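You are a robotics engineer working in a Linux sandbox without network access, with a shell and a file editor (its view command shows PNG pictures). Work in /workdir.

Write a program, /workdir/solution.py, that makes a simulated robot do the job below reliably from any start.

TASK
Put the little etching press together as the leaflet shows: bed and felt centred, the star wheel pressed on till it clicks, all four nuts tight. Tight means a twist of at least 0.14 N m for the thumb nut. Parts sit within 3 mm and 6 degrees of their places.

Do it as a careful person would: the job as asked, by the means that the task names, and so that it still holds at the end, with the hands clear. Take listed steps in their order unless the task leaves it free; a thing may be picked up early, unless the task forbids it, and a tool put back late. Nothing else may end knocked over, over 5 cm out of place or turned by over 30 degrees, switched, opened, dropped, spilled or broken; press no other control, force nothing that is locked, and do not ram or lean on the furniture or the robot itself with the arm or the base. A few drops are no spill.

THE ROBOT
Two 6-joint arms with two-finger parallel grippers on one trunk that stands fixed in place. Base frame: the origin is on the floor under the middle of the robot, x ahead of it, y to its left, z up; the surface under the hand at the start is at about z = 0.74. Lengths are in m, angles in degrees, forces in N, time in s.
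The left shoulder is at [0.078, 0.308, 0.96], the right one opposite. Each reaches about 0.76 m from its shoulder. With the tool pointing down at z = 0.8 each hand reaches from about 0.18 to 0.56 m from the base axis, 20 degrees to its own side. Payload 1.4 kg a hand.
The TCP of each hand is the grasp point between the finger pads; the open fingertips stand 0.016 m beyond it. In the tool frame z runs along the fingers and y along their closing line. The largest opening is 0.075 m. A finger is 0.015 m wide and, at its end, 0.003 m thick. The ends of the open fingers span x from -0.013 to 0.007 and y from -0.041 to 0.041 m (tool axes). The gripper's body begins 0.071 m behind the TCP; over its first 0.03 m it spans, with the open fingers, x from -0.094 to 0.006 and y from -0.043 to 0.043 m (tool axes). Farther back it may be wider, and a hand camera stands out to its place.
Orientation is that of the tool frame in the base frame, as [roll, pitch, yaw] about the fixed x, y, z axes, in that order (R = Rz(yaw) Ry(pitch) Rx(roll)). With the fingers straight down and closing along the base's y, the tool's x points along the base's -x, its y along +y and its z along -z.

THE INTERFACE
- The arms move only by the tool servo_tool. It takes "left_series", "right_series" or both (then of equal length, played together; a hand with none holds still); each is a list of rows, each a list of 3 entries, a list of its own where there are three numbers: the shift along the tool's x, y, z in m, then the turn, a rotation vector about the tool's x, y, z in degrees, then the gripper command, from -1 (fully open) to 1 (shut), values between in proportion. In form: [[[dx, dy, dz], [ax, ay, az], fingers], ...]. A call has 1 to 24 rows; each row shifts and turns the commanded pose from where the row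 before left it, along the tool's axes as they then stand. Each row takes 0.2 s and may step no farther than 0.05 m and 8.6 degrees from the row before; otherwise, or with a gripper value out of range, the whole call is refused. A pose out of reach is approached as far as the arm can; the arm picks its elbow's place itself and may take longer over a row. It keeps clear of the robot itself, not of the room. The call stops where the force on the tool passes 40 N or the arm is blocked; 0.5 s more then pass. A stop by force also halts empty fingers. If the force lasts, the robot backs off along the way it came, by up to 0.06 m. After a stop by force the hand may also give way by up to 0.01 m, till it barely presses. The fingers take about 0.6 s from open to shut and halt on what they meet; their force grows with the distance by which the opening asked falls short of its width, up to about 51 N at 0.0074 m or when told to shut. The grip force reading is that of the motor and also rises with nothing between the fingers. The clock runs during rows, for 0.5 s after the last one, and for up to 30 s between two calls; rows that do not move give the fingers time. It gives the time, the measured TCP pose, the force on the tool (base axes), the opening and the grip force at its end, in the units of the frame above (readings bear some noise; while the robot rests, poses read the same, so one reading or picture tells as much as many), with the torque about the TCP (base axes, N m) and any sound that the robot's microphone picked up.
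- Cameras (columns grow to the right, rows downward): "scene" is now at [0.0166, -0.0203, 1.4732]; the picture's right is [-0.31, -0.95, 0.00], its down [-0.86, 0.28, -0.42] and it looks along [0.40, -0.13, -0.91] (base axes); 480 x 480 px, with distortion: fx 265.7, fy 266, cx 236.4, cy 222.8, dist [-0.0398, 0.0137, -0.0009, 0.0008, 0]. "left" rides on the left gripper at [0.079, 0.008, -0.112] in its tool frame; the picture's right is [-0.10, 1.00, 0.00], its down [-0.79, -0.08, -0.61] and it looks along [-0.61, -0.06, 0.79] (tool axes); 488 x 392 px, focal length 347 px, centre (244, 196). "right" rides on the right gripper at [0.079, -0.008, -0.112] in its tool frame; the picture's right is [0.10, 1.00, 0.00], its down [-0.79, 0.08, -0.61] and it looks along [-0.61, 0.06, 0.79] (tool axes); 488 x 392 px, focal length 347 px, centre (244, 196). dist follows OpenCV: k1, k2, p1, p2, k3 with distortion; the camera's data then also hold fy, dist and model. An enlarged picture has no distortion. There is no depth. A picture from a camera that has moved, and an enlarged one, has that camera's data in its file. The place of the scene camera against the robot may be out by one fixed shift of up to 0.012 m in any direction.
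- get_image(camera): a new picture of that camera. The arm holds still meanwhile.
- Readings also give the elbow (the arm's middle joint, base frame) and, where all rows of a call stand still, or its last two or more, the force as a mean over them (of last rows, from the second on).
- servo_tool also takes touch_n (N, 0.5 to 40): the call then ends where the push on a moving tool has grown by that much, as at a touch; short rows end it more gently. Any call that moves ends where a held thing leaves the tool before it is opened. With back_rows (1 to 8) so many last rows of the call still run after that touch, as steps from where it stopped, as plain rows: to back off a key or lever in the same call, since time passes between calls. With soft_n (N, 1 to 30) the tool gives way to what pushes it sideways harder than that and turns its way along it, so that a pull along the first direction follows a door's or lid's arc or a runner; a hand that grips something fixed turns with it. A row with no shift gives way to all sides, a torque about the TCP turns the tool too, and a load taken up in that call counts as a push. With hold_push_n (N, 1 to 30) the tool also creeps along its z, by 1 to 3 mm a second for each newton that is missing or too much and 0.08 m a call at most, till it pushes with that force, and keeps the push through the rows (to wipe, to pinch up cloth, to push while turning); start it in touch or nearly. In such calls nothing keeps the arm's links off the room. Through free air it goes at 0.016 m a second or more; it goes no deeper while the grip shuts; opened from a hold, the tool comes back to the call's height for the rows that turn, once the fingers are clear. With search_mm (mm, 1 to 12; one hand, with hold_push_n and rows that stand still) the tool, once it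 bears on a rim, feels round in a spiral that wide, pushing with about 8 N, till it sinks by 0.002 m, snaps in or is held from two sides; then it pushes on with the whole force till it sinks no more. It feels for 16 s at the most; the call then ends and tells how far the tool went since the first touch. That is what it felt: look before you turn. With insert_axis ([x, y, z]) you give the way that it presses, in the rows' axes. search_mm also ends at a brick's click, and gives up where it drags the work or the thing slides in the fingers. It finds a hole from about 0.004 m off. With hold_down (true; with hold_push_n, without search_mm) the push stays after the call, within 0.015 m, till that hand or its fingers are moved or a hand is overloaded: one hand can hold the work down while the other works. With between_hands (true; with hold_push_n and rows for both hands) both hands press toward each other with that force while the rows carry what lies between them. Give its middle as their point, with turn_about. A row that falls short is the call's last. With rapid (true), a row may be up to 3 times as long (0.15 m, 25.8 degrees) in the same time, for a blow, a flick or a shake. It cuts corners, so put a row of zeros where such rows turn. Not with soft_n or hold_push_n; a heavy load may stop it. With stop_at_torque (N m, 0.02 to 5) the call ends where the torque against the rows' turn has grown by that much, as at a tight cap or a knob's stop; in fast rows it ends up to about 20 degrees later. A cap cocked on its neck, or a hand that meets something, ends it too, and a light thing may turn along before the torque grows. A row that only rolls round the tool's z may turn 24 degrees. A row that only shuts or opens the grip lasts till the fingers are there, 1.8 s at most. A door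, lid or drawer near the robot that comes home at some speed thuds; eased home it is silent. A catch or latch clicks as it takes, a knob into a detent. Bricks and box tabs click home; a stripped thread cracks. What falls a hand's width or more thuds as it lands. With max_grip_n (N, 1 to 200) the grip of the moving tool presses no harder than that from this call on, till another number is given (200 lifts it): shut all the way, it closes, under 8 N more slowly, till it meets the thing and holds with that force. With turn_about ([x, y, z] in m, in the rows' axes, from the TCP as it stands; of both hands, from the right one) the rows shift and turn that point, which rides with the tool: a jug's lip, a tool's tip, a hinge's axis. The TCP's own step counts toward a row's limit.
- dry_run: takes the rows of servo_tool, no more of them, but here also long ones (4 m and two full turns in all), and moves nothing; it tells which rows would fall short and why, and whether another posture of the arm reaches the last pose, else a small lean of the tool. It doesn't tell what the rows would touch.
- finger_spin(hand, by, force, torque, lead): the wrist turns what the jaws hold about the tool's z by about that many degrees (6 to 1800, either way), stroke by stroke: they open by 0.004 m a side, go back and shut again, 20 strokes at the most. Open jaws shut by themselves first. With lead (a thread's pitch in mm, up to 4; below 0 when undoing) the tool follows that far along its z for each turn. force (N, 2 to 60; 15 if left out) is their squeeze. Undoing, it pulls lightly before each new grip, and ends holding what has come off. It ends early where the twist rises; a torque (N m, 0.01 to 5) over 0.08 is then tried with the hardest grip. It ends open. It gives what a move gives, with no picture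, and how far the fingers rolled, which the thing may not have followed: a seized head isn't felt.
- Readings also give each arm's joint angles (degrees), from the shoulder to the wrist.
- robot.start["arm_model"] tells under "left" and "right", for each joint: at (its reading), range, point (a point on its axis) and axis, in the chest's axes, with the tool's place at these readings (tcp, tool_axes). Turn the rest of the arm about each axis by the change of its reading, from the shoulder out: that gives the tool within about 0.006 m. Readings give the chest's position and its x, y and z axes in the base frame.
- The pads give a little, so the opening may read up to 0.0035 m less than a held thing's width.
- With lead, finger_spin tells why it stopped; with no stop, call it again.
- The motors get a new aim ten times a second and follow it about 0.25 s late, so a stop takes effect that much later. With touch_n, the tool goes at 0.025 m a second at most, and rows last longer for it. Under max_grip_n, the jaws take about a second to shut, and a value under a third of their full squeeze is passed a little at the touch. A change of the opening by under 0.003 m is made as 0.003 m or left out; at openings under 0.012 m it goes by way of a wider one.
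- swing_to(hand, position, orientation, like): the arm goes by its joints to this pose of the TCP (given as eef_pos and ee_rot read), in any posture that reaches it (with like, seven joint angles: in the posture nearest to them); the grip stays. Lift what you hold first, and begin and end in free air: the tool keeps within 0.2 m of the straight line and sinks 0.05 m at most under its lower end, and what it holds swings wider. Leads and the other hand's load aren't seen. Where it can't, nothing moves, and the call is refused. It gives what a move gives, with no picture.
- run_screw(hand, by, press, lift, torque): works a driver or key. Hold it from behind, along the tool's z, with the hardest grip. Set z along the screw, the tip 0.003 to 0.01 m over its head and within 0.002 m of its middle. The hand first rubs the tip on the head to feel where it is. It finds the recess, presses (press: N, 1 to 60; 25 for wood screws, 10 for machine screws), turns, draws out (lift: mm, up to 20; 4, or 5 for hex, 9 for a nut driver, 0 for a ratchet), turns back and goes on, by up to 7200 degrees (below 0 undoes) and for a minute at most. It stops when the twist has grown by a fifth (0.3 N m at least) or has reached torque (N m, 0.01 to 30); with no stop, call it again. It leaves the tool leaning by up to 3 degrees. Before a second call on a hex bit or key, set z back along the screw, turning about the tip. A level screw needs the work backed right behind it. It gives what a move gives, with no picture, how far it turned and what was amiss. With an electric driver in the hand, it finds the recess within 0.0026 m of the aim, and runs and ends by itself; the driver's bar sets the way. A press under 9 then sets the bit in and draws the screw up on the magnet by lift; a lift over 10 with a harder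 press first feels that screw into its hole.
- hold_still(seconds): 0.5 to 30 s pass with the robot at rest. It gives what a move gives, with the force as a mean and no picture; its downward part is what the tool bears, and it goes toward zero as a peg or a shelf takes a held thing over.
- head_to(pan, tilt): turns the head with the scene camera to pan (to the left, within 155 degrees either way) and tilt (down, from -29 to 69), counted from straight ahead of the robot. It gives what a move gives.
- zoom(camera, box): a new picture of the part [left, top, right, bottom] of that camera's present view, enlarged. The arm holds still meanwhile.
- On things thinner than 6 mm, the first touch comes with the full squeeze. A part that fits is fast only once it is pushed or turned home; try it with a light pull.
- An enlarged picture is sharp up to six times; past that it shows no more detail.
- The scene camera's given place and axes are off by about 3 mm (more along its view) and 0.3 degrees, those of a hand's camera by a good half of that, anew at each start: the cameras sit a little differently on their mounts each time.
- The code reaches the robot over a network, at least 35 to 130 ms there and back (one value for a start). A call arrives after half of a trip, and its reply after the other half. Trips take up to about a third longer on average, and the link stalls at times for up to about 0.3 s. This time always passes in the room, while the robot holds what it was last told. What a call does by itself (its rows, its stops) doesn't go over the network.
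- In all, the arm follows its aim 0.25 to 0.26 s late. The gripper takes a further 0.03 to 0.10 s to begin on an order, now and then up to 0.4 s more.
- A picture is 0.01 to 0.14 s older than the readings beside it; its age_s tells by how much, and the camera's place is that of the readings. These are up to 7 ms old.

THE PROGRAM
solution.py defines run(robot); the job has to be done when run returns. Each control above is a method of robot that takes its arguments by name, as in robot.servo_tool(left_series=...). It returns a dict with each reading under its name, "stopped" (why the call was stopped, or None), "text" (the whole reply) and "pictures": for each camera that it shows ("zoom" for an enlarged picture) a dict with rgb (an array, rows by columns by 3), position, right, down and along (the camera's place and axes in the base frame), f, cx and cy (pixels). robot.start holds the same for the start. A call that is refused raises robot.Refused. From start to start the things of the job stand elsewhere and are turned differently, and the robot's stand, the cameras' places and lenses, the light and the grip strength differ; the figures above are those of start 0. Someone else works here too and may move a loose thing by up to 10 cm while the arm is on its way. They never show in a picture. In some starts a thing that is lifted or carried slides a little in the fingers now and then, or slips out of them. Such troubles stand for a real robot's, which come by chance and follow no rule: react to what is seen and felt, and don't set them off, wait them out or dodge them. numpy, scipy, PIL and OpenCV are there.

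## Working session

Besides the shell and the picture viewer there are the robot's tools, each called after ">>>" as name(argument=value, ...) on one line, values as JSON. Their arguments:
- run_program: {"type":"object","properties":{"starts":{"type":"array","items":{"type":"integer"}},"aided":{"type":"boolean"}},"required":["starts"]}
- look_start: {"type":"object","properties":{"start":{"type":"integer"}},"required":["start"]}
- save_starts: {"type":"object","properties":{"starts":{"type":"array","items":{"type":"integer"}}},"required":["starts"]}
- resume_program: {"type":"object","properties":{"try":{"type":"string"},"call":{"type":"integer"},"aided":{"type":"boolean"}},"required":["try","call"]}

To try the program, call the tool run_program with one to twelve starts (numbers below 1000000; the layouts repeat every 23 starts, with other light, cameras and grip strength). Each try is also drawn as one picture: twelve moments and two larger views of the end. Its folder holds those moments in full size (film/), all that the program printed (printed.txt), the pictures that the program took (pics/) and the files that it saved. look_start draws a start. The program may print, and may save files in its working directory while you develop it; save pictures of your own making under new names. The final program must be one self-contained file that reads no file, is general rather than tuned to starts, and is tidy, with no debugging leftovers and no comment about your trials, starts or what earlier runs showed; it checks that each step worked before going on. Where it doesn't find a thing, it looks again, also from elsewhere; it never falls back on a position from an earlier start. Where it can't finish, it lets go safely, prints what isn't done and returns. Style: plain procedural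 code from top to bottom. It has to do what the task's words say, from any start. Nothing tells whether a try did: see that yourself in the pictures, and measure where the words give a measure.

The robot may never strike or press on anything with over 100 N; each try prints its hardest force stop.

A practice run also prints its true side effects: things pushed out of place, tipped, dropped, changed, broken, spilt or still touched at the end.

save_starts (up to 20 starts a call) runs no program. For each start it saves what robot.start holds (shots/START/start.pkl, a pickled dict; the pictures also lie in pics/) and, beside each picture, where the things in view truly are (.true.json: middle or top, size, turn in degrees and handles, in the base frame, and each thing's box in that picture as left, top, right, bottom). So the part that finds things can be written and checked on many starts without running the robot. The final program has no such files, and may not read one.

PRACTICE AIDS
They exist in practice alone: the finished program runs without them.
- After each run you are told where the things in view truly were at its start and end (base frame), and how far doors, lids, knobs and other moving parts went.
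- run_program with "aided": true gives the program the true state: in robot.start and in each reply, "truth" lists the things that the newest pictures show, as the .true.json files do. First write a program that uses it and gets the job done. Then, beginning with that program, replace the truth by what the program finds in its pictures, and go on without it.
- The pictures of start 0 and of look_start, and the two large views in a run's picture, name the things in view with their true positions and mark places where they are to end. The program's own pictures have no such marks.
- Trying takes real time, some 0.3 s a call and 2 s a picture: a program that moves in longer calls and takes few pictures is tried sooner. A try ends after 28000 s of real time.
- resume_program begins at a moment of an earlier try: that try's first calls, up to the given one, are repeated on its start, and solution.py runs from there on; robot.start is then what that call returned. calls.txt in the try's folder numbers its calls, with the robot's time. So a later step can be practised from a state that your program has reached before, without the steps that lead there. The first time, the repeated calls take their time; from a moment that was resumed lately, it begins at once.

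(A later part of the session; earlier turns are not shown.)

```bash
cd /workdir; awk -F'[][ ]' '$2>=640 && $2<=697' runs/046_start48/printed.txt | grep -vE "see .* (base|cheek|drive|guide)" | cut -c1-170; sed -n '/^def servo/,$p' src/60*
```

```text
[640 t1318]    see scene bed True 0.86 n37 s0.6 [ 4.8  1.1 -8.3  0.   0.  -0. ] 
[640 t1318] measure True bed miss [ 0.9 -0.8  0.3 -0.   0.2  0. ] in hand [ -44.    1.   51.   -1. -140.   -0.] 
[643 t1323]    slide right miss [-2.2 -3.   3.1 -0.9  0.7  0. ] F [ 0.1  0.1 -1. ]
[644 t1323] follow_base () [443.  71. 744.  -0.   0.   0.]
[644 t1323]    see right bed True 0.82 n239 s2.9 [-0.   2.4 -0.7  0.2 -0.   0.2] 
[645 t1323]    see scene bed True 0.83 n25 s0.5 [-1.7 -0.4  3.3  0.   0.1 -0. ] 
[645 t1323] measure True bed miss [ 1.6 -2.3  0.1 -0.1 -0.  -0.1] in hand  
[647 t1333] go_to_see True right bed 
[648 t1333] follow_base () [441.  71. 744.  -0.   0.   0.]
[648 t1333]    see right bed True 0.83 n281 s2.7 [-1.6  3.8 -1.3 -0.1  0.1 -0.2] 
[648 t1333] measure True bed miss [ 1.5 -2.1 -0.1  0.1 -0.   0.1] in hand  
[650 t1344] release 0 [('bed', array([ 1.5, -2.1, -0. , -0. ,  0. ,  0.1]))] cpu3
[650 t1344] checkpoint bed
[653 t1349]    see right felt True 0.76 n248 s1.1 [ 0.4  1.5 -0.3  0.8  0.6  0.2] 
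[654 t1350]    slide right miss [-4.1  2.5 -1.9  0.8  0.8  0.1] F [-2.7  3.1  0.9]
[655 t1352] arrive [ 0.1 -0.2  2.8  0.   0.5  0.3] 
[656 t1352]    see right felt True 0.82 n246 s0.4 [ 0.8 -0.   0.  -0.8 -0.4 -0.1] 
[657 t1355] arrive [ 0.1 -0.6  0.3 -0.3 -0.  -0.1] 
[658 t1356]    slide right miss [ 0.1 -2.4  0.6 -0.7  0.2 -0.2] F [-1.6 -1.5  6.2]
[659 t1357]    slide right miss [-0.4 -0.7  0.3 -0.4  0.4 -0.2] F [-1.5  2.   1.1]
[660 t1359] grip felt right True cost 19.5 open 53.6 hold [  59.   -0.   16. -169.   -0.   62.] lean 40 
[661 t1361]    slide right miss [ 0.3 -0.3  3.6  0.   0.  -0. ] F [ 0.2  0.  -2. ]
[662 t1361]    see right felt True 0.85 n210 s2.0 [1.2 2.9 1.  0.3 0.1 1.4] 
[666 t1376] follow_base () [442.  72. 744.  -0.   0.   0.]
[666 t1376]    see right bed True 0.83 n102 s1.3 [ 1.1  0.3 -0.7 -0.   0.   0.6] 
[666 t1376]    see right felt True 0.80 n170 s1.2 [ 0.2 -0.1 -0.2  0.   0.2 -0. ] 
[666 t1376] measure True felt miss [  4.5   1.3 -60.6   0.6  -1.   -1.5] in hand [-36.   2.  50. 168.  -2. -62.] 
[667 t1379] arrive [0.7 1.3 2.6 0.2 0.1 0.1] 
[668 t1379]    see right bed True 0.84 n118 s2.4 [ 1.4 -0.5 -0.9 -0.   0.1 -0. ] 
[668 t1379]    see right felt True 0.82 n171 s1.1 [ 0.1 -0.1 -0.1 -0.   0.2 -0. ] 
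[669 t1379]    see scene bed True 0.79 n68 s1.6 [ 3.2  0.5 -6.9  0.3 -0.1 -0. ] 
[669 t1379]    see scene felt False 0.00 n0  
[669 t1379] measure True felt miss [  0.    0.7 -51.6   0.2   0.    0.1] in hand [-36.   2.  50. 168.  -2. -62.] 
[670 t1382] arrive [-1.   0.2 -0.4  0.   0.1  0.2] 
[671 t1382]    see right bed True 0.83 n116 s1.9 [ 1.3 -0.2 -0.9 -0.   0.1 -0.1] 
[671 t1382]    see right felt True 0.82 n171 s1.3 [ 0.1 -0.  -0.2 -0.   0.1 -0.1] 
[672 t1382]    see scene bed True 0.79 n61 s1.4 [  8.3   1.6 -14.1   0.2  -0.1  -0.1] 
[672 t1382]    see scene felt False 0.00 n0  
[672 t1382] measure True felt miss [ -1.3   0.1 -48.2   0.    0.1   0.1] in hand [-36.   2.  50. 168.  -2. -62.] 
[673 t1385] arrive [-0.4  0.   1.1 -0.   0.2  0.1] 
[673 t1385] line_up miss [ -0.5   0.1 -47.6  -0.    0.2   0.1] 
[674 t1388]    slide right miss [-0.8 -1.5 -2.2  0.1  0.  -0. ] F [-0.9  0.9 -0.1]
[674 t1388] enter True side 0 miss [ -0.8  -1.5 -34.2   0.1   0.   -0. ] 
[675 t1390]    slide right miss [ 0.5  0.2  1.6  0.1 -0.4 -0. ] F [-0.6  0.6  1.4]
[676 t1390]    see right bed True 0.82 n179 s2.7 [ 3.4  0.  -1.2 -0.2  0.3 -0.3] 
[676 t1390]    see right felt True 0.80 n187 s0.6 [ 0.6  0.  -0.3 -0.   0.2 -0. ] 
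[677 t1390]    see scene bed False 0.85 n20 s1.3 [ 0.8  0.3  0.2  0.  -0.   0.2] 
[677 t1390]    see scene felt False 0.00 n0  
[677 t1390] measure True felt miss [ 1.7  0.5 -0.1 -0.  -0.5  0.2] in hand [-36.   2.  51. 168.  -2. -62.] 
[677 t1390] lower True drop 4.0 miss [ 1.7  0.5 -0.1 -0.  -0.5  0.2] 
[678 t1396] creep None [-0.5 -0.9 -1.1  0.   0.2  0. ] F [ 0.2 -0.4  1.8] 
[679 t1396] follow_base () [443.  71. 744.  -0.   0.   0.]
[679 t1396]    see right bed True 0.82 n126 s1.6 [ 1.9  0.2 -0.7  0.  -0.   0.1] 
[679 t1396]    see right felt True 0.81 n184 s0.4 [ 0.3  0.  -0.2  0.1  0.1  0.1] 
[680 t1396]    see scene bed False 0.86 n20 s1.0 [ 0.4  0.4 -0.2  0.  -0.   0.1] 
[680 t1396]    see scene felt False 0.00 n0  
[680 t1396] measure True felt miss [-0.1 -1.1 -5.3 -0.3  0.3  0.1] in hand [-36.   2.  51. 168.  -2. -62.] 
[681 t1400] creep None [-0.1 -0.7 -2.2 -0.1  0.1  0.1] F [-0.1 -0.2 -0.3] 
[682 t1400]    see right bed True 0.82 n130 s1.5 [ 1.5  0.1 -0.4  0.2  0.   0. ] 
[682 t1400]    see right felt True 0.81 n184 s0.2 [ 0.2 -0.  -0.1  0.   0.1 -0.1] 
[683 t1400]    see scene bed False 0.85 n19 s0.6 [ 0.2  0.2 -0.3  0.   0.   0.1] 
[683 t1400]    see scene felt False 0.00 n0  
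[683 t1400] measure True felt miss [ 0.3 -0.1 -5.6 -0.2  0.1  0.1] in hand [-36.   2.  51. 168.  -2. -62.] 
[686 t1406]    slide right miss [-0.8  0.1  3.9  0.   0.   0.1] F [-0.3  1.1 -1.9]
[687 t1406] follow_base () [444.  71. 744.  -0.   0.   0.]
[687 t1406]    see right bed True 0.84 n102 s3.3 [-0.4  0.3  0.5  0.  -0.2  0.5] 
[687 t1406]    see right felt True 0.82 n240 s2.4 [-1.3  1.9 -0.6  0.1  0.1  0.2] 
[688 t1406]    see scene bed True 0.78 n70 s1.0 [-1.6 -0.4  2.4  0.2 -0.   0. ] 
[688 t1406]    see scene felt False 0.00 n0  
[688 t1406] measure True felt miss [ 1.  -1.8  0.  -0.1 -0.  -0.2] in hand  
[688 t1406] release 0 [('felt', array([ 1. , -1.8, -0. ,  0. ,  0. , -0.2]))] 
[688 t1406] checkpoint felt
[692 t1419]    see scene felt True 0.84 n344 s2.0 [ 0.3  0.6 -2.   0.4 -0.5 -0.1] 
[692 t1419]    see scene bed False 0.76 n372 s6.5 [  7.4   2.  -12.5  -0.2  -1.8  -0. ] 
[692 t1419] measure False bed miss [ 1.7 -2.5  0.6 -0.4 -0.1  0. ] in hand  
[694 t1427] go_to_see True left bed 
[695 t1427]    see left felt True 0.85 n208 s0.8 [ 0.7 -0.9 -0.5  0.3 -0.  -0.1] 
[695 t1427]    see left bed True 0.84 n253 s0.9 [-0.2 -0.1  0.5 -0.1 -0.1  0.1] 
[695 t1427] measure True bed miss [ 1.2 -1.6  0.6 -0.5  0.   0.1] in hand  
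[697 t1434] centre [[-1.2, 1.6, 0.0], [-2.3, 1.6, 0.0]]
def servo(aims, **options):
    """Send arms (aims holds pairs of an arm and poses, as the robot reads them) on; say if they were stopped."""
    for first in range(0, len(aims[0][1]), 24):
        paths = [(arm, [arm.aim] + list(poses[first:first + 24])) for arm, poses in aims]
        series = {arm.name + '_series': [row_between(A, B, arm.fingers) for A, B in zip(path, path[1:])]
                  for arm, path in paths}
        reply = world.robot.servo_tool(**series, **options)
        stopped = reply['stopped'] or ('fell short' if 'short' in reply['text'] else None)
        for arm, path in paths:
            if not stopped and len(path) > 5:
                for u in solve(arm, np.array(path[1:-3])) + arm.read - solve(arm, arm.aim):
                    note_joints(arm, u)
            if stopped and "row's line" in stopped:
                arm.aim = nearest_on(path, tool_reading(reply, arm))
            else:
                arm.aim = tool_reading(reply, arm) if stopped or 'hold_push_n' in options else path[-1]
        note_reply(reply)
        for arm, _ in paths:
            if any(line.startswith(arm.name) and "robot's body" in line for line in reply['text'].splitlines()):
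                arm.barred.append(true_joints(arm))
            if arm.load and arm.load is not world.base and arm.opening < arm.gripped - 6:
                lose_load(arm)
        if stopped:
            return stopped
    return None


def lose_load(arm):
    """Note that the part has slipped out of the fingers."""
    part, arm.load = arm.load, None
    restart(part, where(part), six(30, 30))
    part.found = False
    raise Trouble(f'the {part.kind} slipped out of the {arm.name} hand')


def aims_for(arm, joints):
    """The poses to send so that the joints truly come to these angles."""
    play = np.clip(arm.play + (joints[-1] - joints[max(0, len(joints) - 4)]) / PLAY, -1, 1) if len(joints) > 1 else \
        np.clip(arm.play + (joints[-1] - true_joints(arm)) / PLAY, -1, 1)
    return forward(arm, joints - joint_error(arm, joints, play))


def in_rows(arm, poses):
    """The poses with as many in between as the size of a row calls for."""
    result = [arm.aim]
    for T in poses:
        A, step = result[-1], between(result[-1], T)
        count = int(max(norm(step[:3]) / 45, norm(step[3:]) / 8.4)) + 1
        result += list(nudge(A, step * np.arange(1, count + 1)[:, None] / count))
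    return result[1:]


def travel(arm, goal):
    """Bring the tool to a pose by a free way."""
    for _ in range(3):
        if norm(between(forward(arm, arm.read), arm.aim)[:3]) > 15:
            arm.aim = forward(arm, arm.read)
        poses = in_rows(arm, aims_for(arm, route(arm, goal)))
        stopped = servo([(arm, poses + poses[-1:])])
        if not stopped:
            arm.aim = nudge(arm.aim, 0.3 * between(arm.aim, forward(arm, arm.read)))
            return
    raise Trouble(f'the {arm.name} arm was held up: {stopped}')


def line_of(arm, goal, step):
    """The poses to send for a straight move to goal; they keep the present lead of the aim over the arm."""
    way = between(arm.tool, goal)
    count = int(max(norm(way[:3]) / step, norm(way[3:]) / min(step, 6))) + 1
    joints = solve(arm, nudge(arm.tool, way * np.arange(1, count + 1)[:, None] / count))
    return in_rows(arm, nudge(aims_for(arm, joints), between(forward(arm, arm.read), arm.aim)))


def slide(arm, goal, step=10.0, **options):
    """Move the tool straight to a pose, by so many mm a row; say if it was stopped."""
    poses = line_of(arm, goal, step)
    return servo([(arm, poses + poses[-1:])], **options)


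def feel_toward(arm, goal, step, push=11):
    """Move the tool straight toward a pose until it bears on something; say whether it does."""
    way = unit(spot(goal) - spot(arm.tool))
    stopped = slide(arm, goal, step, touch_n=push)
    lag = (spot(goal) - spot(arm.tool)) @ way
    if lag > 5 and not stopped:
        servo([(arm, in_rows(arm, [shift((2 - lag) * way) @ arm.aim]))])
    return lag > (3 if stopped else 5)


def follow(arm, tools, lead=None, **options):
    """Let the fingers obey, then take the tool through poses, with the present or a given lead of the aim."""
    lead = between(forward(arm, arm.read), arm.aim) if lead is None else lead
    poses = in_rows(arm, nudge(aims_for(arm, solve(arm, tools)), lead))
    return servo([(arm, [arm.aim] + poses + poses[-1:])], **options)


def creep(arm, stops):
    """Take the tool slowly through nearby poses, with each joint's aim ahead of it by its friction."""
    tools = []
    for A, B in zip([arm.tool] + stops, stops):
        count = int(max(norm(between(A, B)[:3]) / 2, norm(between(A, B)[3:]) / 1.5)) + 1
        tools += [*nudge(A, between(A, B) * np.arange(1, count + 1)[:, None] / count), B]
    joints, aims = solve(arm, np.array([arm.tool] + tools)), []
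    lead = np.clip(solve(arm, arm.aim) - arm.read, -STICTION, STICTION)
    for before, u in zip(joints, joints[1:]):
        lead = np.clip(lead + 4 * (u - before), -STICTION, STICTION)
        aims.append(u - joint_error(arm, u, lead / STICTION) + lead)
    return servo([(arm, in_rows(arm, forward(arm, np.array(aims))))])


def steer(arm, goal, within=0.8, tries=2):
    """Make small moves until the tool is at a pose, as far as the joint readings can tell."""
    for _ in range(tries):
        miss = between(arm.tool, goal)
        if norm(miss[:3]) < within and norm(miss[3:]) < 2 * within:
            break
        slide(arm, goal)


def plan_run_up(arm, goal, out):
    """How to come to a pose from a direction so that each joint takes up its friction and play the same way each time."""
    back = solve(arm, shift(10 * out) @ goal) - solve(arm, goal)
    back *= min(1, 2.5 / np.abs(back).max())
    sides = np.where(back < 0, -1, 1)
    return Record(back=sides * np.maximum(np.abs(back), 3 * STICTION + 2 * PLAY), lead=-sides * STICTION, count=0)


def arrive(arm, goal, run_up):
    """Back off and come to a pose, learning how far the joints trail their aims; return by how many mm it is missed."""
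    joints = solve(arm, goal) + run_up.back * np.array([1, 1, 0.7, 0.45, 0.25, 0.1, 0, 0])[:, None]
    readings = joints - joint_error(arm, joints, -np.sign(run_up.back))
    stopped = servo([(arm, in_rows(arm, forward(arm, readings + run_up.lead)))])
    if stopped and 'passed its limit' in stopped:
        raise Trouble(f'the {arm.name} hand has met something')
    run_up.count += 1
    aimed = solve(arm, arm.aim)
    arm.aim = forward(arm, aimed - (aimed - arm.read - run_up.lead) / min(run_up.count, 2))
    return norm(between(arm.tool, goal)[:2])


def relax(arm):
    """Take most of the strain out of an arm that bears on something."""
    strain = between(arm.aim, forward(arm, arm.read))
    if norm(strain[:3]) > 2.5 or norm(strain[3:]) > 1.5:
        poses = in_rows(arm, nudge(arm.aim, strain * np.array([[0.35], [0.7]])))
        servo([(arm, poses)])


def stay(arm):
    """Put the aim where the arm is, or it would sag on toward the aim."""
    servo([(arm, in_rows(arm, [forward(arm, arm.read)]))])


def set_fingers(arm, opening, **options):
    arm.fingers = fingers_for(opening)
    return servo([(arm, [arm.aim])], **options)


def pointing(heading, pitch=0.0):
    """The tool pointing down with its camera behind it, then leaning ahead by pitch and turned to a heading."""
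    return turn(Z, heading) @ turn(Y, 180 - np.asarray(pitch))


def park(arm):
    """Take an arm out of the way, to its own side."""
    goal = shift([200, 500 * arm.side, 1010]) @ pointing(40 * arm.side, 10)
    if norm(spot(arm.tool) - spot(goal)) > 30:
        travel(arm, goal)
```

```bash
cd /workdir; sed -n 80,185p src/40*; awk -F'[][ ]' '$2>=343 && $2<=400' runs/046_start61/printed.txt | cut -c1-150 | head -150
```

```text
    J[:, thing.slot] = lever(point - spot(where(thing))) @ both(where(thing.on))
    return J + sway(thing.on, point)


def absorb(H, information, pull):
    """Kalman update with a measurement of H @ unknowns, given by its information matrix and vector."""
    cross = world.cov @ H.T
    gain = cross @ np.linalg.inv(np.eye(len(H)) + information @ H @ cross)
    change = gain @ pull
    world.cov = world.cov - gain @ information @ cross.T
    world.cov = (world.cov + world.cov.T) / 2
    for body in world.bodies:
        body.T = nudge(body.T, change[body.slot])
    for arm in world.arms:
        arm.error += change[arm.slot].reshape(4, 6)
        arm.tool = forward(arm, true_joints(arm))


def spread(body, sigmas):
    """The covariance of a body's pose if it shifts, and turns about its middle or the fingers, by sigmas."""
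    pivot = PINCH if is_arm(body.on) else spot(body.T, (body.shape.low + body.shape.high) / 2)
    L = lever(spot(body.T) - pivot) * sigmas
    return L @ L.T


def assume(body, T, sigmas):
    """Take it as measured that a body has the pose T on what it is on."""
    information = np.linalg.inv(spread(body, sigmas))
    absorb(np.eye(len(world.cov))[body.slot], information, information @ between(body.T, T))


def loosen(body, sigmas):
    """Allow for the body having moved."""
    world.cov[body.slot, body.slot] += spread(body, sigmas)


def unsettle(arm):
    """Allow for the joints having given way, unread, to a new load."""
    rest = slice(arm.slot.stop - 6, arm.slot.stop)
    world.cov[rest, rest] += np.diag(WANDER ** 2)


def attach(body, holder):
    """From now on the body rides on holder."""
    T = where(body)
    F = both(where(holder)).T @ (sway(body, spot(T)) - sway(holder, spot(T)))
    rows = F @ world.cov
    rows[:, body.slot] = rows @ F.T
    world.cov[body.slot, :], world.cov[:, body.slot] = rows, rows.T
    body.T, body.on = inverse(where(holder)) @ T, holder


def restart(body, T, sigmas, holder=None):
    """Forget where a body was, and begin anew from a pose in the room."""
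    world.cov[body.slot, :] = world.cov[:, body.slot] = 0
    body.T, body.on = inverse(where(holder)) @ T, holder
    loosen(body, sigmas)


def note_joints(arm, u):
    """Follow the arm to new joint readings."""
    change = u - arm.read
    play = np.clip(arm.play + change / PLAY, -1, 1)
    keep = np.exp(-np.abs(change).max() / 25)
    rest = slice(arm.slot.stop - 6, arm.slot.stop)
    world.cov[rest, :] *= keep
    world.cov[:, rest] *= keep
    world.cov[rest, rest] += np.diag((1 - keep ** 2) * WANDER ** 2 + (0.15 * PLAY * (play - arm.play)) ** 2)
    arm.error[3] *= keep
    arm.read, arm.play = u, play
    arm.tool = forward(arm, true_joints(arm))


def tool_reading(reply, arm):
    T = shift(np.array(reply[arm.name + '_eef_pos']) * 1000)
    T[:3, :3] = Rotation.from_euler('xyz', reply[arm.name + '_ee_rot'], degrees=True).as_matrix()
    return T


def camera_reading(picture):
    U, _, V = np.linalg.svd(np.c_[picture['right'], picture['down'], picture['along']])
    return frame(np.array(picture['position']) * 1000, *(U @ V).T)


def add_camera(name, picture, T, sigmas, on=None):
    height, width = picture['rgb'].shape[:2]
    return add_body(T, sigmas, on, name=name, given=T, size=np.array([width, height]), f=picture['f'],
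                    centre=np.array([picture['cx'], picture['cy']]), barrel=picture.get('dist', [0, 0])[:2])


def wake(robot):
    """Set up the arms and cameras from the first readings."""
    world.robot = robot
    pictures = robot.start['pictures']
    world.scene = add_camera('scene', pictures['scene'], camera_reading(pictures['scene']), six(7, 0.4))
    for name, side in (('left', 1), ('right', -1)):
        sigmas = np.r_[2, 2.5, 2, 3, 1.5, 2.5, 0, 0.25, 0.25, 0.3, 0.3, 0.3, 0.04 + 0 * PLAY, WANDER]
        arm = Record(name=name, side=side, slot=claim(sigmas), error=np.zeros((4, 6)), play=np.zeros(6), load=None,
                     opening=robot.start[name + '_opening'] * 1000, fingers=-1.0, force=np.zeros(3), barred=[])
        arm.error[2] = -PLAY
        arm.aim = tool_reading(robot.start, arm)
        arm.read = solve(arm, arm.aim)
        arm.tool = arm.aim
        arm.camera = add_camera(name, pictures[name], inverse(arm.aim) @ camera_reading(pictures[name]),
                                six(1.5, 0.25), arm)
        world.arms.append(arm)
[345 t655] follow_base () [465.  45. 744.  -0.  -0. -76.]
[345 t655]    see right base True 0.71 n479 s1.6 [-0.1 -0.1 -0.  -0.1  0.2  0.1] 
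[345 t655]    see right cheek True 0.84 n140 s1.6 [ 0.5  0.3  0.3  0.1  0.  -0. ] 
[345 t655]    see right cheek False 0.00 n0  
[345 t655]    see right drive True 0.81 n29 s2.2 [ 0.1 -0.5 -0.9 -0.1  0.4 -0.3] 
[345 t655]    see right wheel True 0.80 n239 s0.9 [ 1.3  0.2 -0.2 -0.  -0.1 -0. ] 
[345 t655] measure True wheel miss [-4.8 30.5 -0.2  0.4  0.   0.2] in hand [-25.   1.  33. 143.  59.  54.] 
[346 t658] arrive [ 0.1 -1.3  0.8 -1.3 -0.5  0.4] 
[347 t658]    see right base True 0.73 n504 s2.2 [-1.3 -0.2  0.9 -0.1 -0.1  0.1] 
[347 t658]    see right cheek True 0.84 n149 s2.1 [ 0.8 -0.   0.5  0.  -0.   0. ] 
[347 t658]    see right cheek False 0.00 n0  
[347 t658]    see right drive False 0.00 n0  
[347 t658]    see right wheel True 0.80 n242 s1.0 [ 0.7  0.1 -0.1  0.  -0.2 -0.1] 
[348 t658] follow_base () [466.  40. 744.  -0.   0. -75.]
[348 t658]    see scene base True 0.71 n906 s0.7 [-1.7 -0.2  2.8  0.1  0.1  0. ] 
[348 t658]    see scene cheek True 0.79 n328 s1.4 [-0.5  0.1  0.8 -0.1 -0.   0.2] 
[348 t658]    see scene cheek True 0.83 n148 s1.8 [ 1.5  0.4 -2.4 -0.1 -0.  -0.3] 
[348 t658]    see scene drive True 0.76 n131 s1.5 [ 4.6  0.7 -5.7  0.  -0.1  0.2] 
[348 t658]    see scene wheel True 0.53 n145 s1.6 [ 2.8  1.4 -5.  -0.2 -0.   0. ] 
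[348 t658] measure True wheel miss [ 8.1 21.9  1.9  0.2  0.   0.9] in hand [-25.   1.  33. 143.  59.  54.] 
[349 t662] arrive [ 0.2  0.1 -2.1  0.4  0.  -0.1] 
[350 t662] follow_base () [464.  45. 744.  -0.  -0. -76.]
[350 t662]    see right base True 0.69 n489 s1.3 [-0.8 -0.   0.2 -0.1  0.   0.1] 
[350 t662]    see right cheek True 0.83 n164 s1.8 [1.6 0.3 0.3 0.  0.  0. ] 
[350 t662]    see right cheek False 0.86 n16 s0.4 [-0.2  0.   0.  -0.  -0.   0. ] 
[350 t662]    see right drive True 0.80 n27 s1.8 [ 0.5 -0.  -0.4 -0.1  0.3  0. ] 
[350 t662]    see right wheel True 0.82 n246 s0.7 [ 0.1 -0.   0.   0.  -0.1 -0. ] 
[351 t662] follow_base () [467.  40. 744.  -0.  -0. -75.]
[351 t662]    see scene base True 0.70 n879 s0.7 [-1.7 -0.2  2.9  0.1  0.1  0. ] 
[351 t662]    see scene cheek True 0.79 n324 s1.3 [-0.2  0.1  0.3 -0.  -0.   0.2] 
[351 t662]    see scene cheek True 0.83 n179 s1.5 [ 1.3  0.3 -1.9 -0.1 -0.  -0.2] 
[351 t662]    see scene drive True 0.73 n118 s0.4 [ 0.7  0.1 -1.   0.  -0.1  0.1] 
[351 t662]    see scene wheel False 0.43 n162 s2.1 [-12.1  -1.3  25.7   0.    0.2  -0.2] 
[351 t662] measure True wheel miss [ 0.4 16.7 -2.5 -0.1  0.   0. ] in hand [-25.   2.  33. 143.  59.  54.] 
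[352 t667] arrive [-0.6 -0.2 -0.4  0.2  0.  -0.1] 
[352 t667] line_up miss [ 0.1 15.8 -0.4  0.   0.  -0.1] cpu4
[353 t670]   STOP servo_tool stopped in row 11 (right hand): touch
[353 t670]    slide right miss [ 9.2  5.  -2.2  3.4 -1.3 -1. ] F [-1.3  1.7 -1.3]
[353 t670] enter False side 0 miss [-1.9 10.3 -0.7  2.1  0.  -1. ] cpu4
[354 t670] follow_base () [465.  45. 744.  -0.  -0. -76.]
[354 t670]    see right base True 0.67 n479 s0.6 [-0.4 -0.   0.1  0.   0.   0.1] 
[354 t670]    see right cheek True 0.83 n162 s1.1 [ 0.6  0.2 -0.1  0.1  0.   0.1] 
[354 t670]    see right cheek False 0.00 n0  
[354 t670]    see right drive True 0.70 n40 s1.4 [ 0.2 -0.3  0.1  0.  -0.   0.1] 
[354 t670]    see right wheel True 0.80 n244 s0.7 [ 0.   0.1  0.   0.  -0.3  0.2] 
[355 t670] follow_base () [466.  40. 744.  -0.  -0. -75.]
[355 t670]    see scene base True 0.69 n835 s0.6 [-1.9 -0.3  3.3  0.   0.1 -0. ] 
[355 t670]    see scene cheek True 0.79 n319 s1.1 [-0.2  0.1  0.4 -0.  -0.   0.2] 
[355 t670]    see scene cheek True 0.83 n194 s1.5 [ 0.5  0.3 -0.6 -0.1 -0.  -0.2] 
[355 t670]    see scene drive True 0.70 n107 s3.3 [ 1.5  0.6  0.8 -0.   0.   0.1] 
[355 t670]    see scene wheel False 0.45 n141 s2.0 [ 3.3  1.2 -7.7 -0.3  0.2  0.4] 
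[355 t670] measure True wheel miss [-1.6 10.7 -0.9  1.9  0.  -1.1] in hand [-25.   2.  33. 143.  59.  55.] 
[355 t670] lower False drop 0.0 miss [-1.6 10.7 -0.9  1.9  0.  -1.1] cpu6
[356 t673]    slide right miss [-3.4  1.8  0.4  0.1  0.2  0.3] F [ 0.1  4.2 -2.8]
[358 t674] follow_base () [464.  47. 744.  -0.  -0. -75.]
[358 t674]    see right base True 0.69 n435 s1.0 [-0.6 -0.   0.2 -0.1 -0.   0. ] 
[358 t674]    see right cheek True 0.80 n160 s1.9 [ 1.3  0.3  0.3  0.  -0.   0.1] 
[358 t674]    see right cheek False 0.74 n13 s0.2 [ 0.   0.1 -0.  -0.  -0.   0. ] 
[358 t674]    see right drive True 0.78 n75 s3.1 [ 4.1  1.  -0.9 -0.3  1.1 -0.5] 
[358 t674]    see right wheel True 0.81 n244 s0.2 [ 0.1 -0.  -0.  -0.   0.  -0. ] 
[358 t674] measure True wheel miss [-13.2  29.8   1.1   2.    0.   -0.6] in hand [-25.   2.  33. 143.  59.  55.] 
[359 t681] go_to_see True left wheel 
[360 t681]    see left base True 0.77 n178 s2.5 [ 0.2 -3.1  0.4 -0.1  0.2  0.1] 
[360 t681] follow_base () [463.  45. 744.  -0.   0. -76.]
[360 t681]    see left cheek True 0.80 n273 s4.1 [ 0.9 -5.4 -1.   0.   0.3  0.1] 
[360 t681]    see left cheek False 0.00 n0  
[360 t681]    see left drive True 0.80 n131 s2.9 [ 2.  -0.2  0.8  0.3 -1.1  0.9] 
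[360 t681]    see left wheel True 0.82 n331 s3.3 [ 0.4 -6.6 -1.9  0.3 -0.1  0.2] 
[360 t681] measure True wheel miss [-11.1  27.6   0.8   2.    0.   -1.2] in hand [-25.   2.  33. 143.  59.  55.] 
[362 t690] arrive [-2.3  0.1 -0.   1.2 -1.5 -0.4] 
[363 t690]    see right base True 0.71 n484 s1.4 [ 0.4  0.4  0.  -0.1  0.   0.2] 
[363 t690]    see right cheek True 0.82 n138 s1.2 [ 1.4  0.3 -0.1  0.   0.   0. ] 
[363 t690]    see right cheek False 0.00 n0  
[363 t690]    see right drive False 0.00 n0  
[363 t690]    see right wheel True 0.79 n247 s0.4 [-0.3 -0.   0.1 -0.  -0.  -0. ] 
[364 t690] follow_base () [466.  40. 744.  -0.   0. -75.]
[364 t690]    see scene base True 0.70 n903 s0.6 [-1.5 -0.2  2.7  0.   0.1  0. ] 
[364 t690]    see scene cheek True 0.79 n332 s1.3 [-0.3  0.1  0.5 -0.1 -0.   0.2] 
[364 t690]    see scene cheek True 0.84 n140 s2.0 [ 1.4  0.4 -2.2 -0.1 -0.  -0.3] 
[364 t690]    see scene drive True 0.77 n117 s1.9 [ 1.5  0.1 -4.5  0.  -0.1 -0.1] 
[364 t690]    see scene wheel False 0.47 n160 s1.5 [-5.6 -0.3 10.8  0.  -0.1  0.2] 
[364 t690] measure True wheel miss [ 4.9 21.6  1.3  1.8  0.   0.3] in hand [-25.   2.  34. 143.  59.  55.] 
[365 t694] arrive [ 1.4 -0.6  0.  -0.2  0.  -0.2] 
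[366 t694] follow_base () [465.  44. 744.  -0.   0. -76.]
[366 t694]    see right base True 0.70 n485 s1.2 [-1.   0.   0.1 -0.   0.   0. ] 
[366 t694]    see right cheek True 0.85 n197 s1.9 [ 1.7  0.3  0.3  0.1 -0.   0. ] 
[366 t694]    see right cheek False 0.00 n0  
[366 t694]    see right drive False 0.78 n10 s1.8 [ 0.7  0.1 -0.5 -0.1  0.3 -0.1] 
[366 t694]    see right wheel True 0.82 n249 s0.6 [-0.  -0.1  0.   0.   0.  -0.1] 
[367 t694] follow_base () [466.  40. 744.  -0.   0. -75.]
[367 t694]    see scene base True 0.70 n881 s0.6 [-1.6 -0.2  2.7  0.   0.1  0. ] 
[367 t694]    see scene cheek True 0.79 n328 s1.3 [-0.   0.1  0.1 -0.  -0.1  0.2] 
[367 t694]    see scene cheek True 0.84 n171 s1.6 [ 1.2  0.3 -1.7 -0.1 -0.  -0.2] 
[367 t694]    see scene drive True 0.70 n102 s1.7 [ 1.7  0.1 -4.6 -0.   0.  -0. ] 
[367 t694]    see scene wheel False 0.50 n145 s2.2 [-5.7 -0.6  9.9  0.2 -0.   0.2] 
[367 t694] measure True wheel miss [ 1.5 17.5 -1.5 -0.2  0.  -0.1] in hand [-25.   2.  34. 143.  59.  55.] 
[368 t698] arrive [ 1.   0.3 -1.5 -0.2  0.   0.2] 
[369 t700] arrive [ 0.9  1.  -0.5  0.4 -0.2  0.1] 
[369 t700] line_up miss [-0.8 17.7 -0.3  0.3  0.   0.1] cpu4
[370 t703]   STOP servo_tool stopped in row 11 (right hand): touch
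[370 t703]    slide right miss [ 9.3  4.1 -0.5  2.3 -0.7 -0.6] F [-0.9 -2.5 -0.3]
[370 t703] enter False side 0 miss [-1.3 10.1  0.4  1.3  0.  -0.6] cpu4
[371 t703] follow_base () [465.  44. 744.  -0.   0. -76.]
[371 t703]    see right base True 0.69 n479 s1.2 [-0.9  0.   0.2  0.   0.   0. ] 
[371 t703]    see right cheek True 0.83 n209 s2.2 [1.7 0.3 0.3 0.1 0.  0.1] 
[371 t703]    see right cheek False 0.00 n0  
[371 t703]    see right drive True 0.79 n30 s0.8 [-0.1 -0.1 -0.1  0.  -0.2  0. ] 
[371 t703]    see right wheel True 0.79 n246 s0.2 [-0.   0.   0.  -0.  -0.1 -0.1] 
[372 t703] follow_base () [466.  39. 744.  -0.   0. -75.]
[372 t703]    see scene base True 0.71 n844 s0.8 [-1.8 -0.2  3.2  0.1  0.1 -0. ] 
[372 t703]    see scene cheek True 0.79 n318 s1.2 [ 0.1 -0.  -0.1 -0.1 -0.1  0.2] 
[372 t703]    see scene cheek True 0.84 n193 s1.5 [ 0.4  0.3 -0.6 -0.1 -0.  -0.2] 
[372 t703]    see scene drive True 0.74 n94 s1.7 [ 1.1  0.1 -3.5  0.  -0.1 -0.1] 
[372 t703]    see scene wheel False 0.46 n140 s2.5 [  9.8   1.4 -21.2   0.5   0.2  -0.1] 
[372 t703] measure True wheel miss [-1.3 10.1  0.3  1.3  0.  -0.5] in hand [-25.   2.  34. 143.  59.  55.] 
[372 t703] lower False drop 0.0 miss [-1.3 10.1  0.3  1.3  0.  -0.5] cpu6
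[373 t706]    slide right miss [-2.5  1.9  1.2  0.2  0.2  0.2] F [ 0.3  3.4 -2.7]
[375 t709] follow_base () [467.  43. 744.  -0.   0. -76.]
[375 t709]    see right base True 0.68 n594 s0.9 [-0.  -0.   0.1 -0.   0.1  0. ] 
[375 t709]    see right cheek True 0.82 n137 s1.0 [ 0.1  0.1  0.2  0.   0.  -0. ] 
[375 t709]    see right cheek True 0.82 n35 s1.2 [-0.   0.2 -0.  -0.  -0.   0.2] 
[375 t709]    see right drive True 0.78 n41 s1.4 [ 0.8  0.4 -0.1  0.  -0.2 -0.1] 
[375 t709]    see right wheel True 0.82 n250 s0.5 [-0.4 -0.1  0.1 -0.   0.   0. ] 
[375 t709] measure True wheel miss [-8.8 33.9 -0.9  1.7  0.  -1. ] in hand [-25.   2.  34. 143.  59.  55.] 
[376 t712] arrive [-0.9 -0.7 -0.4  1.1 -0.7 -0.2] 
[377 t712]    see right base True 0.71 n619 s3.1 [-1.6 -0.1  0.2 -0.4  0.1  0.2] 
[377 t712]    see right cheek True 0.81 n185 s1.7 [-0.6  0.1 -0.  -0.1  0.   0.2] 
[377 t712]    see right cheek False 0.85 n25 s1.7 [-0.6  0.2  0.  -0.1 -0.   0.1] 
[377 t712]    see right drive False 0.80 n15 s0.7 [ 0.7  0.3 -0.2  0.  -0.   0. ] 
[377 t712]    see right wheel True 0.82 n249 s0.5 [-0.3 -0.1  0.1 -0.  -0.1 -0. ] 
[378 t712] follow_base () [466.  40. 744.  -0.   0. -75.]
[378 t712]    see scene base True 0.70 n782 s0.7 [-1.6 -0.2  2.8  0.1  0.  -0. ] 
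[378 t712]    see scene cheek True 0.79 n278 s1.6 [ 1.6 -0.2 -2.6 -0.2 -0.1  0.1] 
[378 t712]    see scene cheek True 0.83 n172 s1.6 [ 1.4  0.5 -2.2 -0.1 -0.  -0.2] 
[378 t712]    see scene drive True 0.73 n97 s1.6 [ 1.6  0.1 -4.2  0.  -0.   0.1] 
[378 t712]    see scene wheel False 0.47 n45 s1.2 [-5.7 -0.6 13.   0.2  0.1 -0.1] 
[378 t712] measure True wheel miss [ 5.7 19.3  0.5  0.9  0.   0.5] in hand [-25.   2.  34. 143.  59.  55.] 
[379 t716] arrive [-0.2  1.4  0.7  0.2 -0.3 -0.3] 
[380 t716] follow_base () [466.  44. 744.  -0.   0. -76.]
[380 t716]    see right base True 0.68 n617 s1.8 [ 0.  -0.1  0.  -0.1  0.2  0.1] 
[380 t716]    see right cheek True 0.81 n224 s1.8 [ 0.   0.1 -0.1 -0.1 -0.   0.2] 
[380 t716]    see right cheek True 0.83 n43 s1.0 [ 0.4  0.3 -0.  -0.  -0.   0.1] 
[380 t716]    see right drive True 0.78 n31 s1.8 [ 0.4  0.3  0.3  0.1 -0.2 -0.1] 
[380 t716]    see right wheel True 0.81 n250 s0.5 [-0.4 -0.1  0.1  0.  -0.   0. ] 
[381 t716] follow_base () [466.  40. 744.  -0.   0. -75.]
[381 t716]    see scene base True 0.71 n790 s0.6 [-1.8 -0.2  3.2 -0.   0.  -0.1] 
[381 t716]    see scene cheek True 0.80 n276 s1.7 [ 1.6 -0.2 -2.6 -0.2 -0.1  0.2] 
[381 t716]    see scene cheek True 0.83 n182 s1.4 [ 0.5  0.4 -0.9 -0.1 -0.  -0.2] 
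[381 t716]    see scene drive True 0.78 n58 s1.8 [ 1.7 -0.  -4.2  0.  -0.   0.2] 
[381 t716]    see scene wheel True 0.60 n58 s1.9 [-4.9 -1.3  9.5 -0.1  0.3 -0.1] 
```

```bash
cd /workdir; awk -F'[][ ]' '$2>=1 && $2<=48' runs/046_start61/printed.txt | grep -E "base|TROU|register" | cut -c1-150 | head -50; echo; awk -F'[][ ]' '$2>=1 && $2<=34' runs/046_start52/printed.txt | grep -E "base|TROU" | cut -c1-150 | head -30; cat src/30*; ls runs/046_start61/v_00[0-3]*
```

```text
[13 t6] register base q0.77 [ 577.    9.  744.    0.   -0. -169.] 
[13 t6] register cheek q0.85 [654. 366. 749.  -0.  -0.  91.] 
[13 t6] register cheek q0.84 [652. 256. 749.  -0.  -0.  90.] 
[13 t6] register bed q0.83 [ 653. -219.  758.   -0.    0.   90.] 
[13 t6] register bridge q0.85 [523. 346. 758.  -0.  -0.  12.] 
[13 t6] register bridge q0.84 [575. 257. 758.  -0.  -0.  90.] 
[13 t6] register felt q0.80 [ 570. -249.  755.   -0.    0.   90.] 
[13 t6] register guide q0.78 [514. 219. 756.  -0.   0.  91.] 
[13 t6] register guide q0.78 [503. 277. 756.  -1.   1.  90.] 
[13 t6] register drive q0.69 [ 476. -138.  764.   -1.   -1.  -90.] 
[13 t6] register top q0.67 [ 476. -200.  764.   -1.    0.   91.] 
[13 t6] register wheel q0.70 [ 408. -321.  749.   -0.    0.   49.] 
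[13 t6] register nut q0.84 [411. 428. 756.   0.  -0.   3.] 
[13 t6] register nut q0.84 [414. 341. 756.   0.   0.   6.] 
[13 t6] register nut q0.81 [421. 109. 747.  -0.   0.   3.] 
[13 t6] register block q0.79 [540. 408. 763.   0.  -0.  56.] 
[13 t6] register block q0.78 [449. 345. 763.   0.  -0.  -0.] 
[13 t6] register nut q0.77 [373. 292. 752.  59. -75. -57.] 
[16 t27] follow_base () [ 578.    8.  744.   -0.    0. -168.]
[16 t27]    see left base True 0.76 n886 s2.1 [ 1.1 -1.3 -0.3  0.9  0.7 -0. ] 
[18 t32] follow_base () [ 583.   -1.  744.   -0.    0. -169.]
[18 t32]    see left base True 0.77 n938 s0.6 [-0.7  0.   0.6  0.1 -0.   0. ] 
[20 t38]    see left base True 0.76 n1269 s3.4 [ 3.2 -3.9 -1.  -0.   0.6 -0.3] 
[25 t55] follow_base () [ 587.   -2.  744.   -0.    0. -172.]
[25 t55]    see right base True 0.80 n901 s2.0 [-0.9  0.1 -0.4  0.3 -0.8 -0. ] 
[27 t58]    see right base True 0.78 n1101 s3.0 [ 0.2  3.   1.9  0.1 -0.6  0.3] 
[29 t62]    see right base True 0.79 n866 s2.1 [-1.6 -0.2  1.8 -0.2  0.2 -0.1] 
[36 t114]    see left base True 0.79 n870 s1.8 [-1.2 -1.2  1.8 -0.1 -0.  -0.1] 
[39 t117]    see left base True 0.78 n789 s2.2 [-1.   0.7  0.3  0.3  0.  -0.1] 
[44 t127] grip base left True cost 4.7 open 10.1 hold [  84.  -35.   62. -174.   -0.   47.] lean 30 

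[14 t7] register base q0.78 [529. -56. 744.  -0.  -0.  96.] 
[17 t35]    see left base True 0.78 n906 s3.4 [ -2.4  11.5 -11.8   0.3   4.    0.6] 
[19 t38]    see left base True 0.80 n1104 s1.7 [ 1.4 -1.4  3.2 -0.  -0.4 -0. ] 
[21 t44]    see left base True 0.77 n912 s3.3 [-4.  -5.4  0.6  0.1  0.8 -0.4] 
[26 t60] follow_base () [544. -62. 744.   0.   0.  95.]
[26 t60]    see right base True 0.81 n1000 s1.7 [ 0.  -0.2 -0.2 -0.3 -0.9 -0.1] 
[28 t65]    see right base True 0.77 n989 s2.9 [-3.   2.   2.8  0.3 -0.4  0.3] 
[30 t71]    see right base True 0.79 n1025 s2.5 [-3.7 -1.7 -0.5  0.   0.7 -0.2] 


# ---------------------------------------------------------------- the arms' geometry

SHOULDER = np.array([60, 300, 960.])
UPPER_ARM, FOREARM, WRIST, HAND = 264, np.array([-60, 0, 245.]), 74, np.array([44, 0, 166.2])
STRAIGHT = np.arctan2(-FOREARM[0], FOREARM[2]) / RAD
LOWEST = np.array([-100, -88, STRAIGHT, -88, -88, -118])
HIGHEST = np.array([100, 118, 170, 88, 88, 118])
JOINT_AXES = np.array([Z, Y, Y, Y, X, Z])

# The torque (N m) of each joint's motor for each degree by which the joint trails its aim.
STIFFNESS = np.array([4.5, 5, 5, 0.18, 0.18, 0.18])


def links(arm, u):
    """The frames of the six joints and of the tool for joint angles u."""
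    offsets = [SHOULDER * [1, arm.side, 1], 20 * X, UPPER_ARM * Z, FOREARM, WRIST * Z, 0 * Z]
    T, frames = np.eye(4), []
    for j, offset in enumerate(offsets):
        T = T @ shift(offset) @ turn(JOINT_AXES[j], u[..., j])
        frames.append(T)
    return frames + [T @ shift(HAND)]


def forward(arm, u):
    return links(arm, u)[-1]


def solve(arm, T):
    """The joint angles for tool poses; the elbow's angle falls below STRAIGHT where the pose is too far."""
    w = spot(T, -HAND) - SHOULDER * [1, arm.side, 1]
    heading = np.arctan2(w[..., 1], w[..., 0]) / RAD
    M = turn(Z, -heading) @ T
    pitch = np.arctan2(M[..., 0, 2], M[..., 2, 2])
    out = np.hypot(w[..., 0], w[..., 1]) - 20 - WRIST * np.sin(pitch)
    up = w[..., 2] - WRIST * np.cos(pitch)
    forearm = norm(FOREARM)
    cosine = (out ** 2 + up ** 2 - UPPER_ARM ** 2 - forearm ** 2) / (2 * UPPER_ARM * forearm)
    bend = np.arccos(np.clip(cosine, -1, 1))
    shoulder = (np.arctan2(out, up) - np.arctan2(forearm * np.sin(bend), UPPER_ARM + forearm * np.cos(bend))) / RAD
    elbow = STRAIGHT + bend / RAD - 100 * np.maximum(cosine - 1, 0)
    return np.stack([heading, shoulder, elbow, (pitch / RAD - shoulder - elbow + 180) % 360 - 180,
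                     np.arcsin(np.clip(-M[..., 1, 2], -1, 1)) / RAD, np.arctan2(M[..., 1, 0], M[..., 1, 1]) / RAD], -1)


def gravity_load(arm, u):
    """Roughly the torque (N m) that the arm's own weight puts on each joint."""
    frames = links(arm, u)
    at = [spot(T) for T in frames]
    weights = [(1, 12, (at[1] + at[2]) / 2), (2, 9, (at[2] + at[3]) / 2), (3, 4.5, spot(frames[3], [-40, 0, 52])),
               (4, 4, at[4]), (5, 6.5, spot(frames[6], [-44, 0, -90]))]
    torques = [sum((np.cross(centre - at[j], -weight * Z) * (frames[j][..., :3, :3] @ JOINT_AXES[j])).sum(-1)
                   for link, weight, centre in weights if link >= j) for j in range(6)]
    return np.stack(torques, -1) / 1000


LIMBS = [(1, make_shape([rod([0, 0, -60], [0, 0, UPPER_ARM + 30], 48)], 50)),
         (2, make_shape([rod([-50, 0, -20], FOREARM + 30 * Z, 48)], 50)),
         (3, make_shape([rod([-25, 0, -30], [-25, 0, WRIST + 25], 52)], 50))]


def limbs(arm, u):
    """The shapes of the upper arm, forearm and wrist, with their poses."""
    frames = links(arm, u)
    return [(shape, frames[j]) for j, shape in LIMBS]
runs/046_start61/v_0036_left_base.jpg
runs/046_start61/v_0039_left_base.jpg
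```

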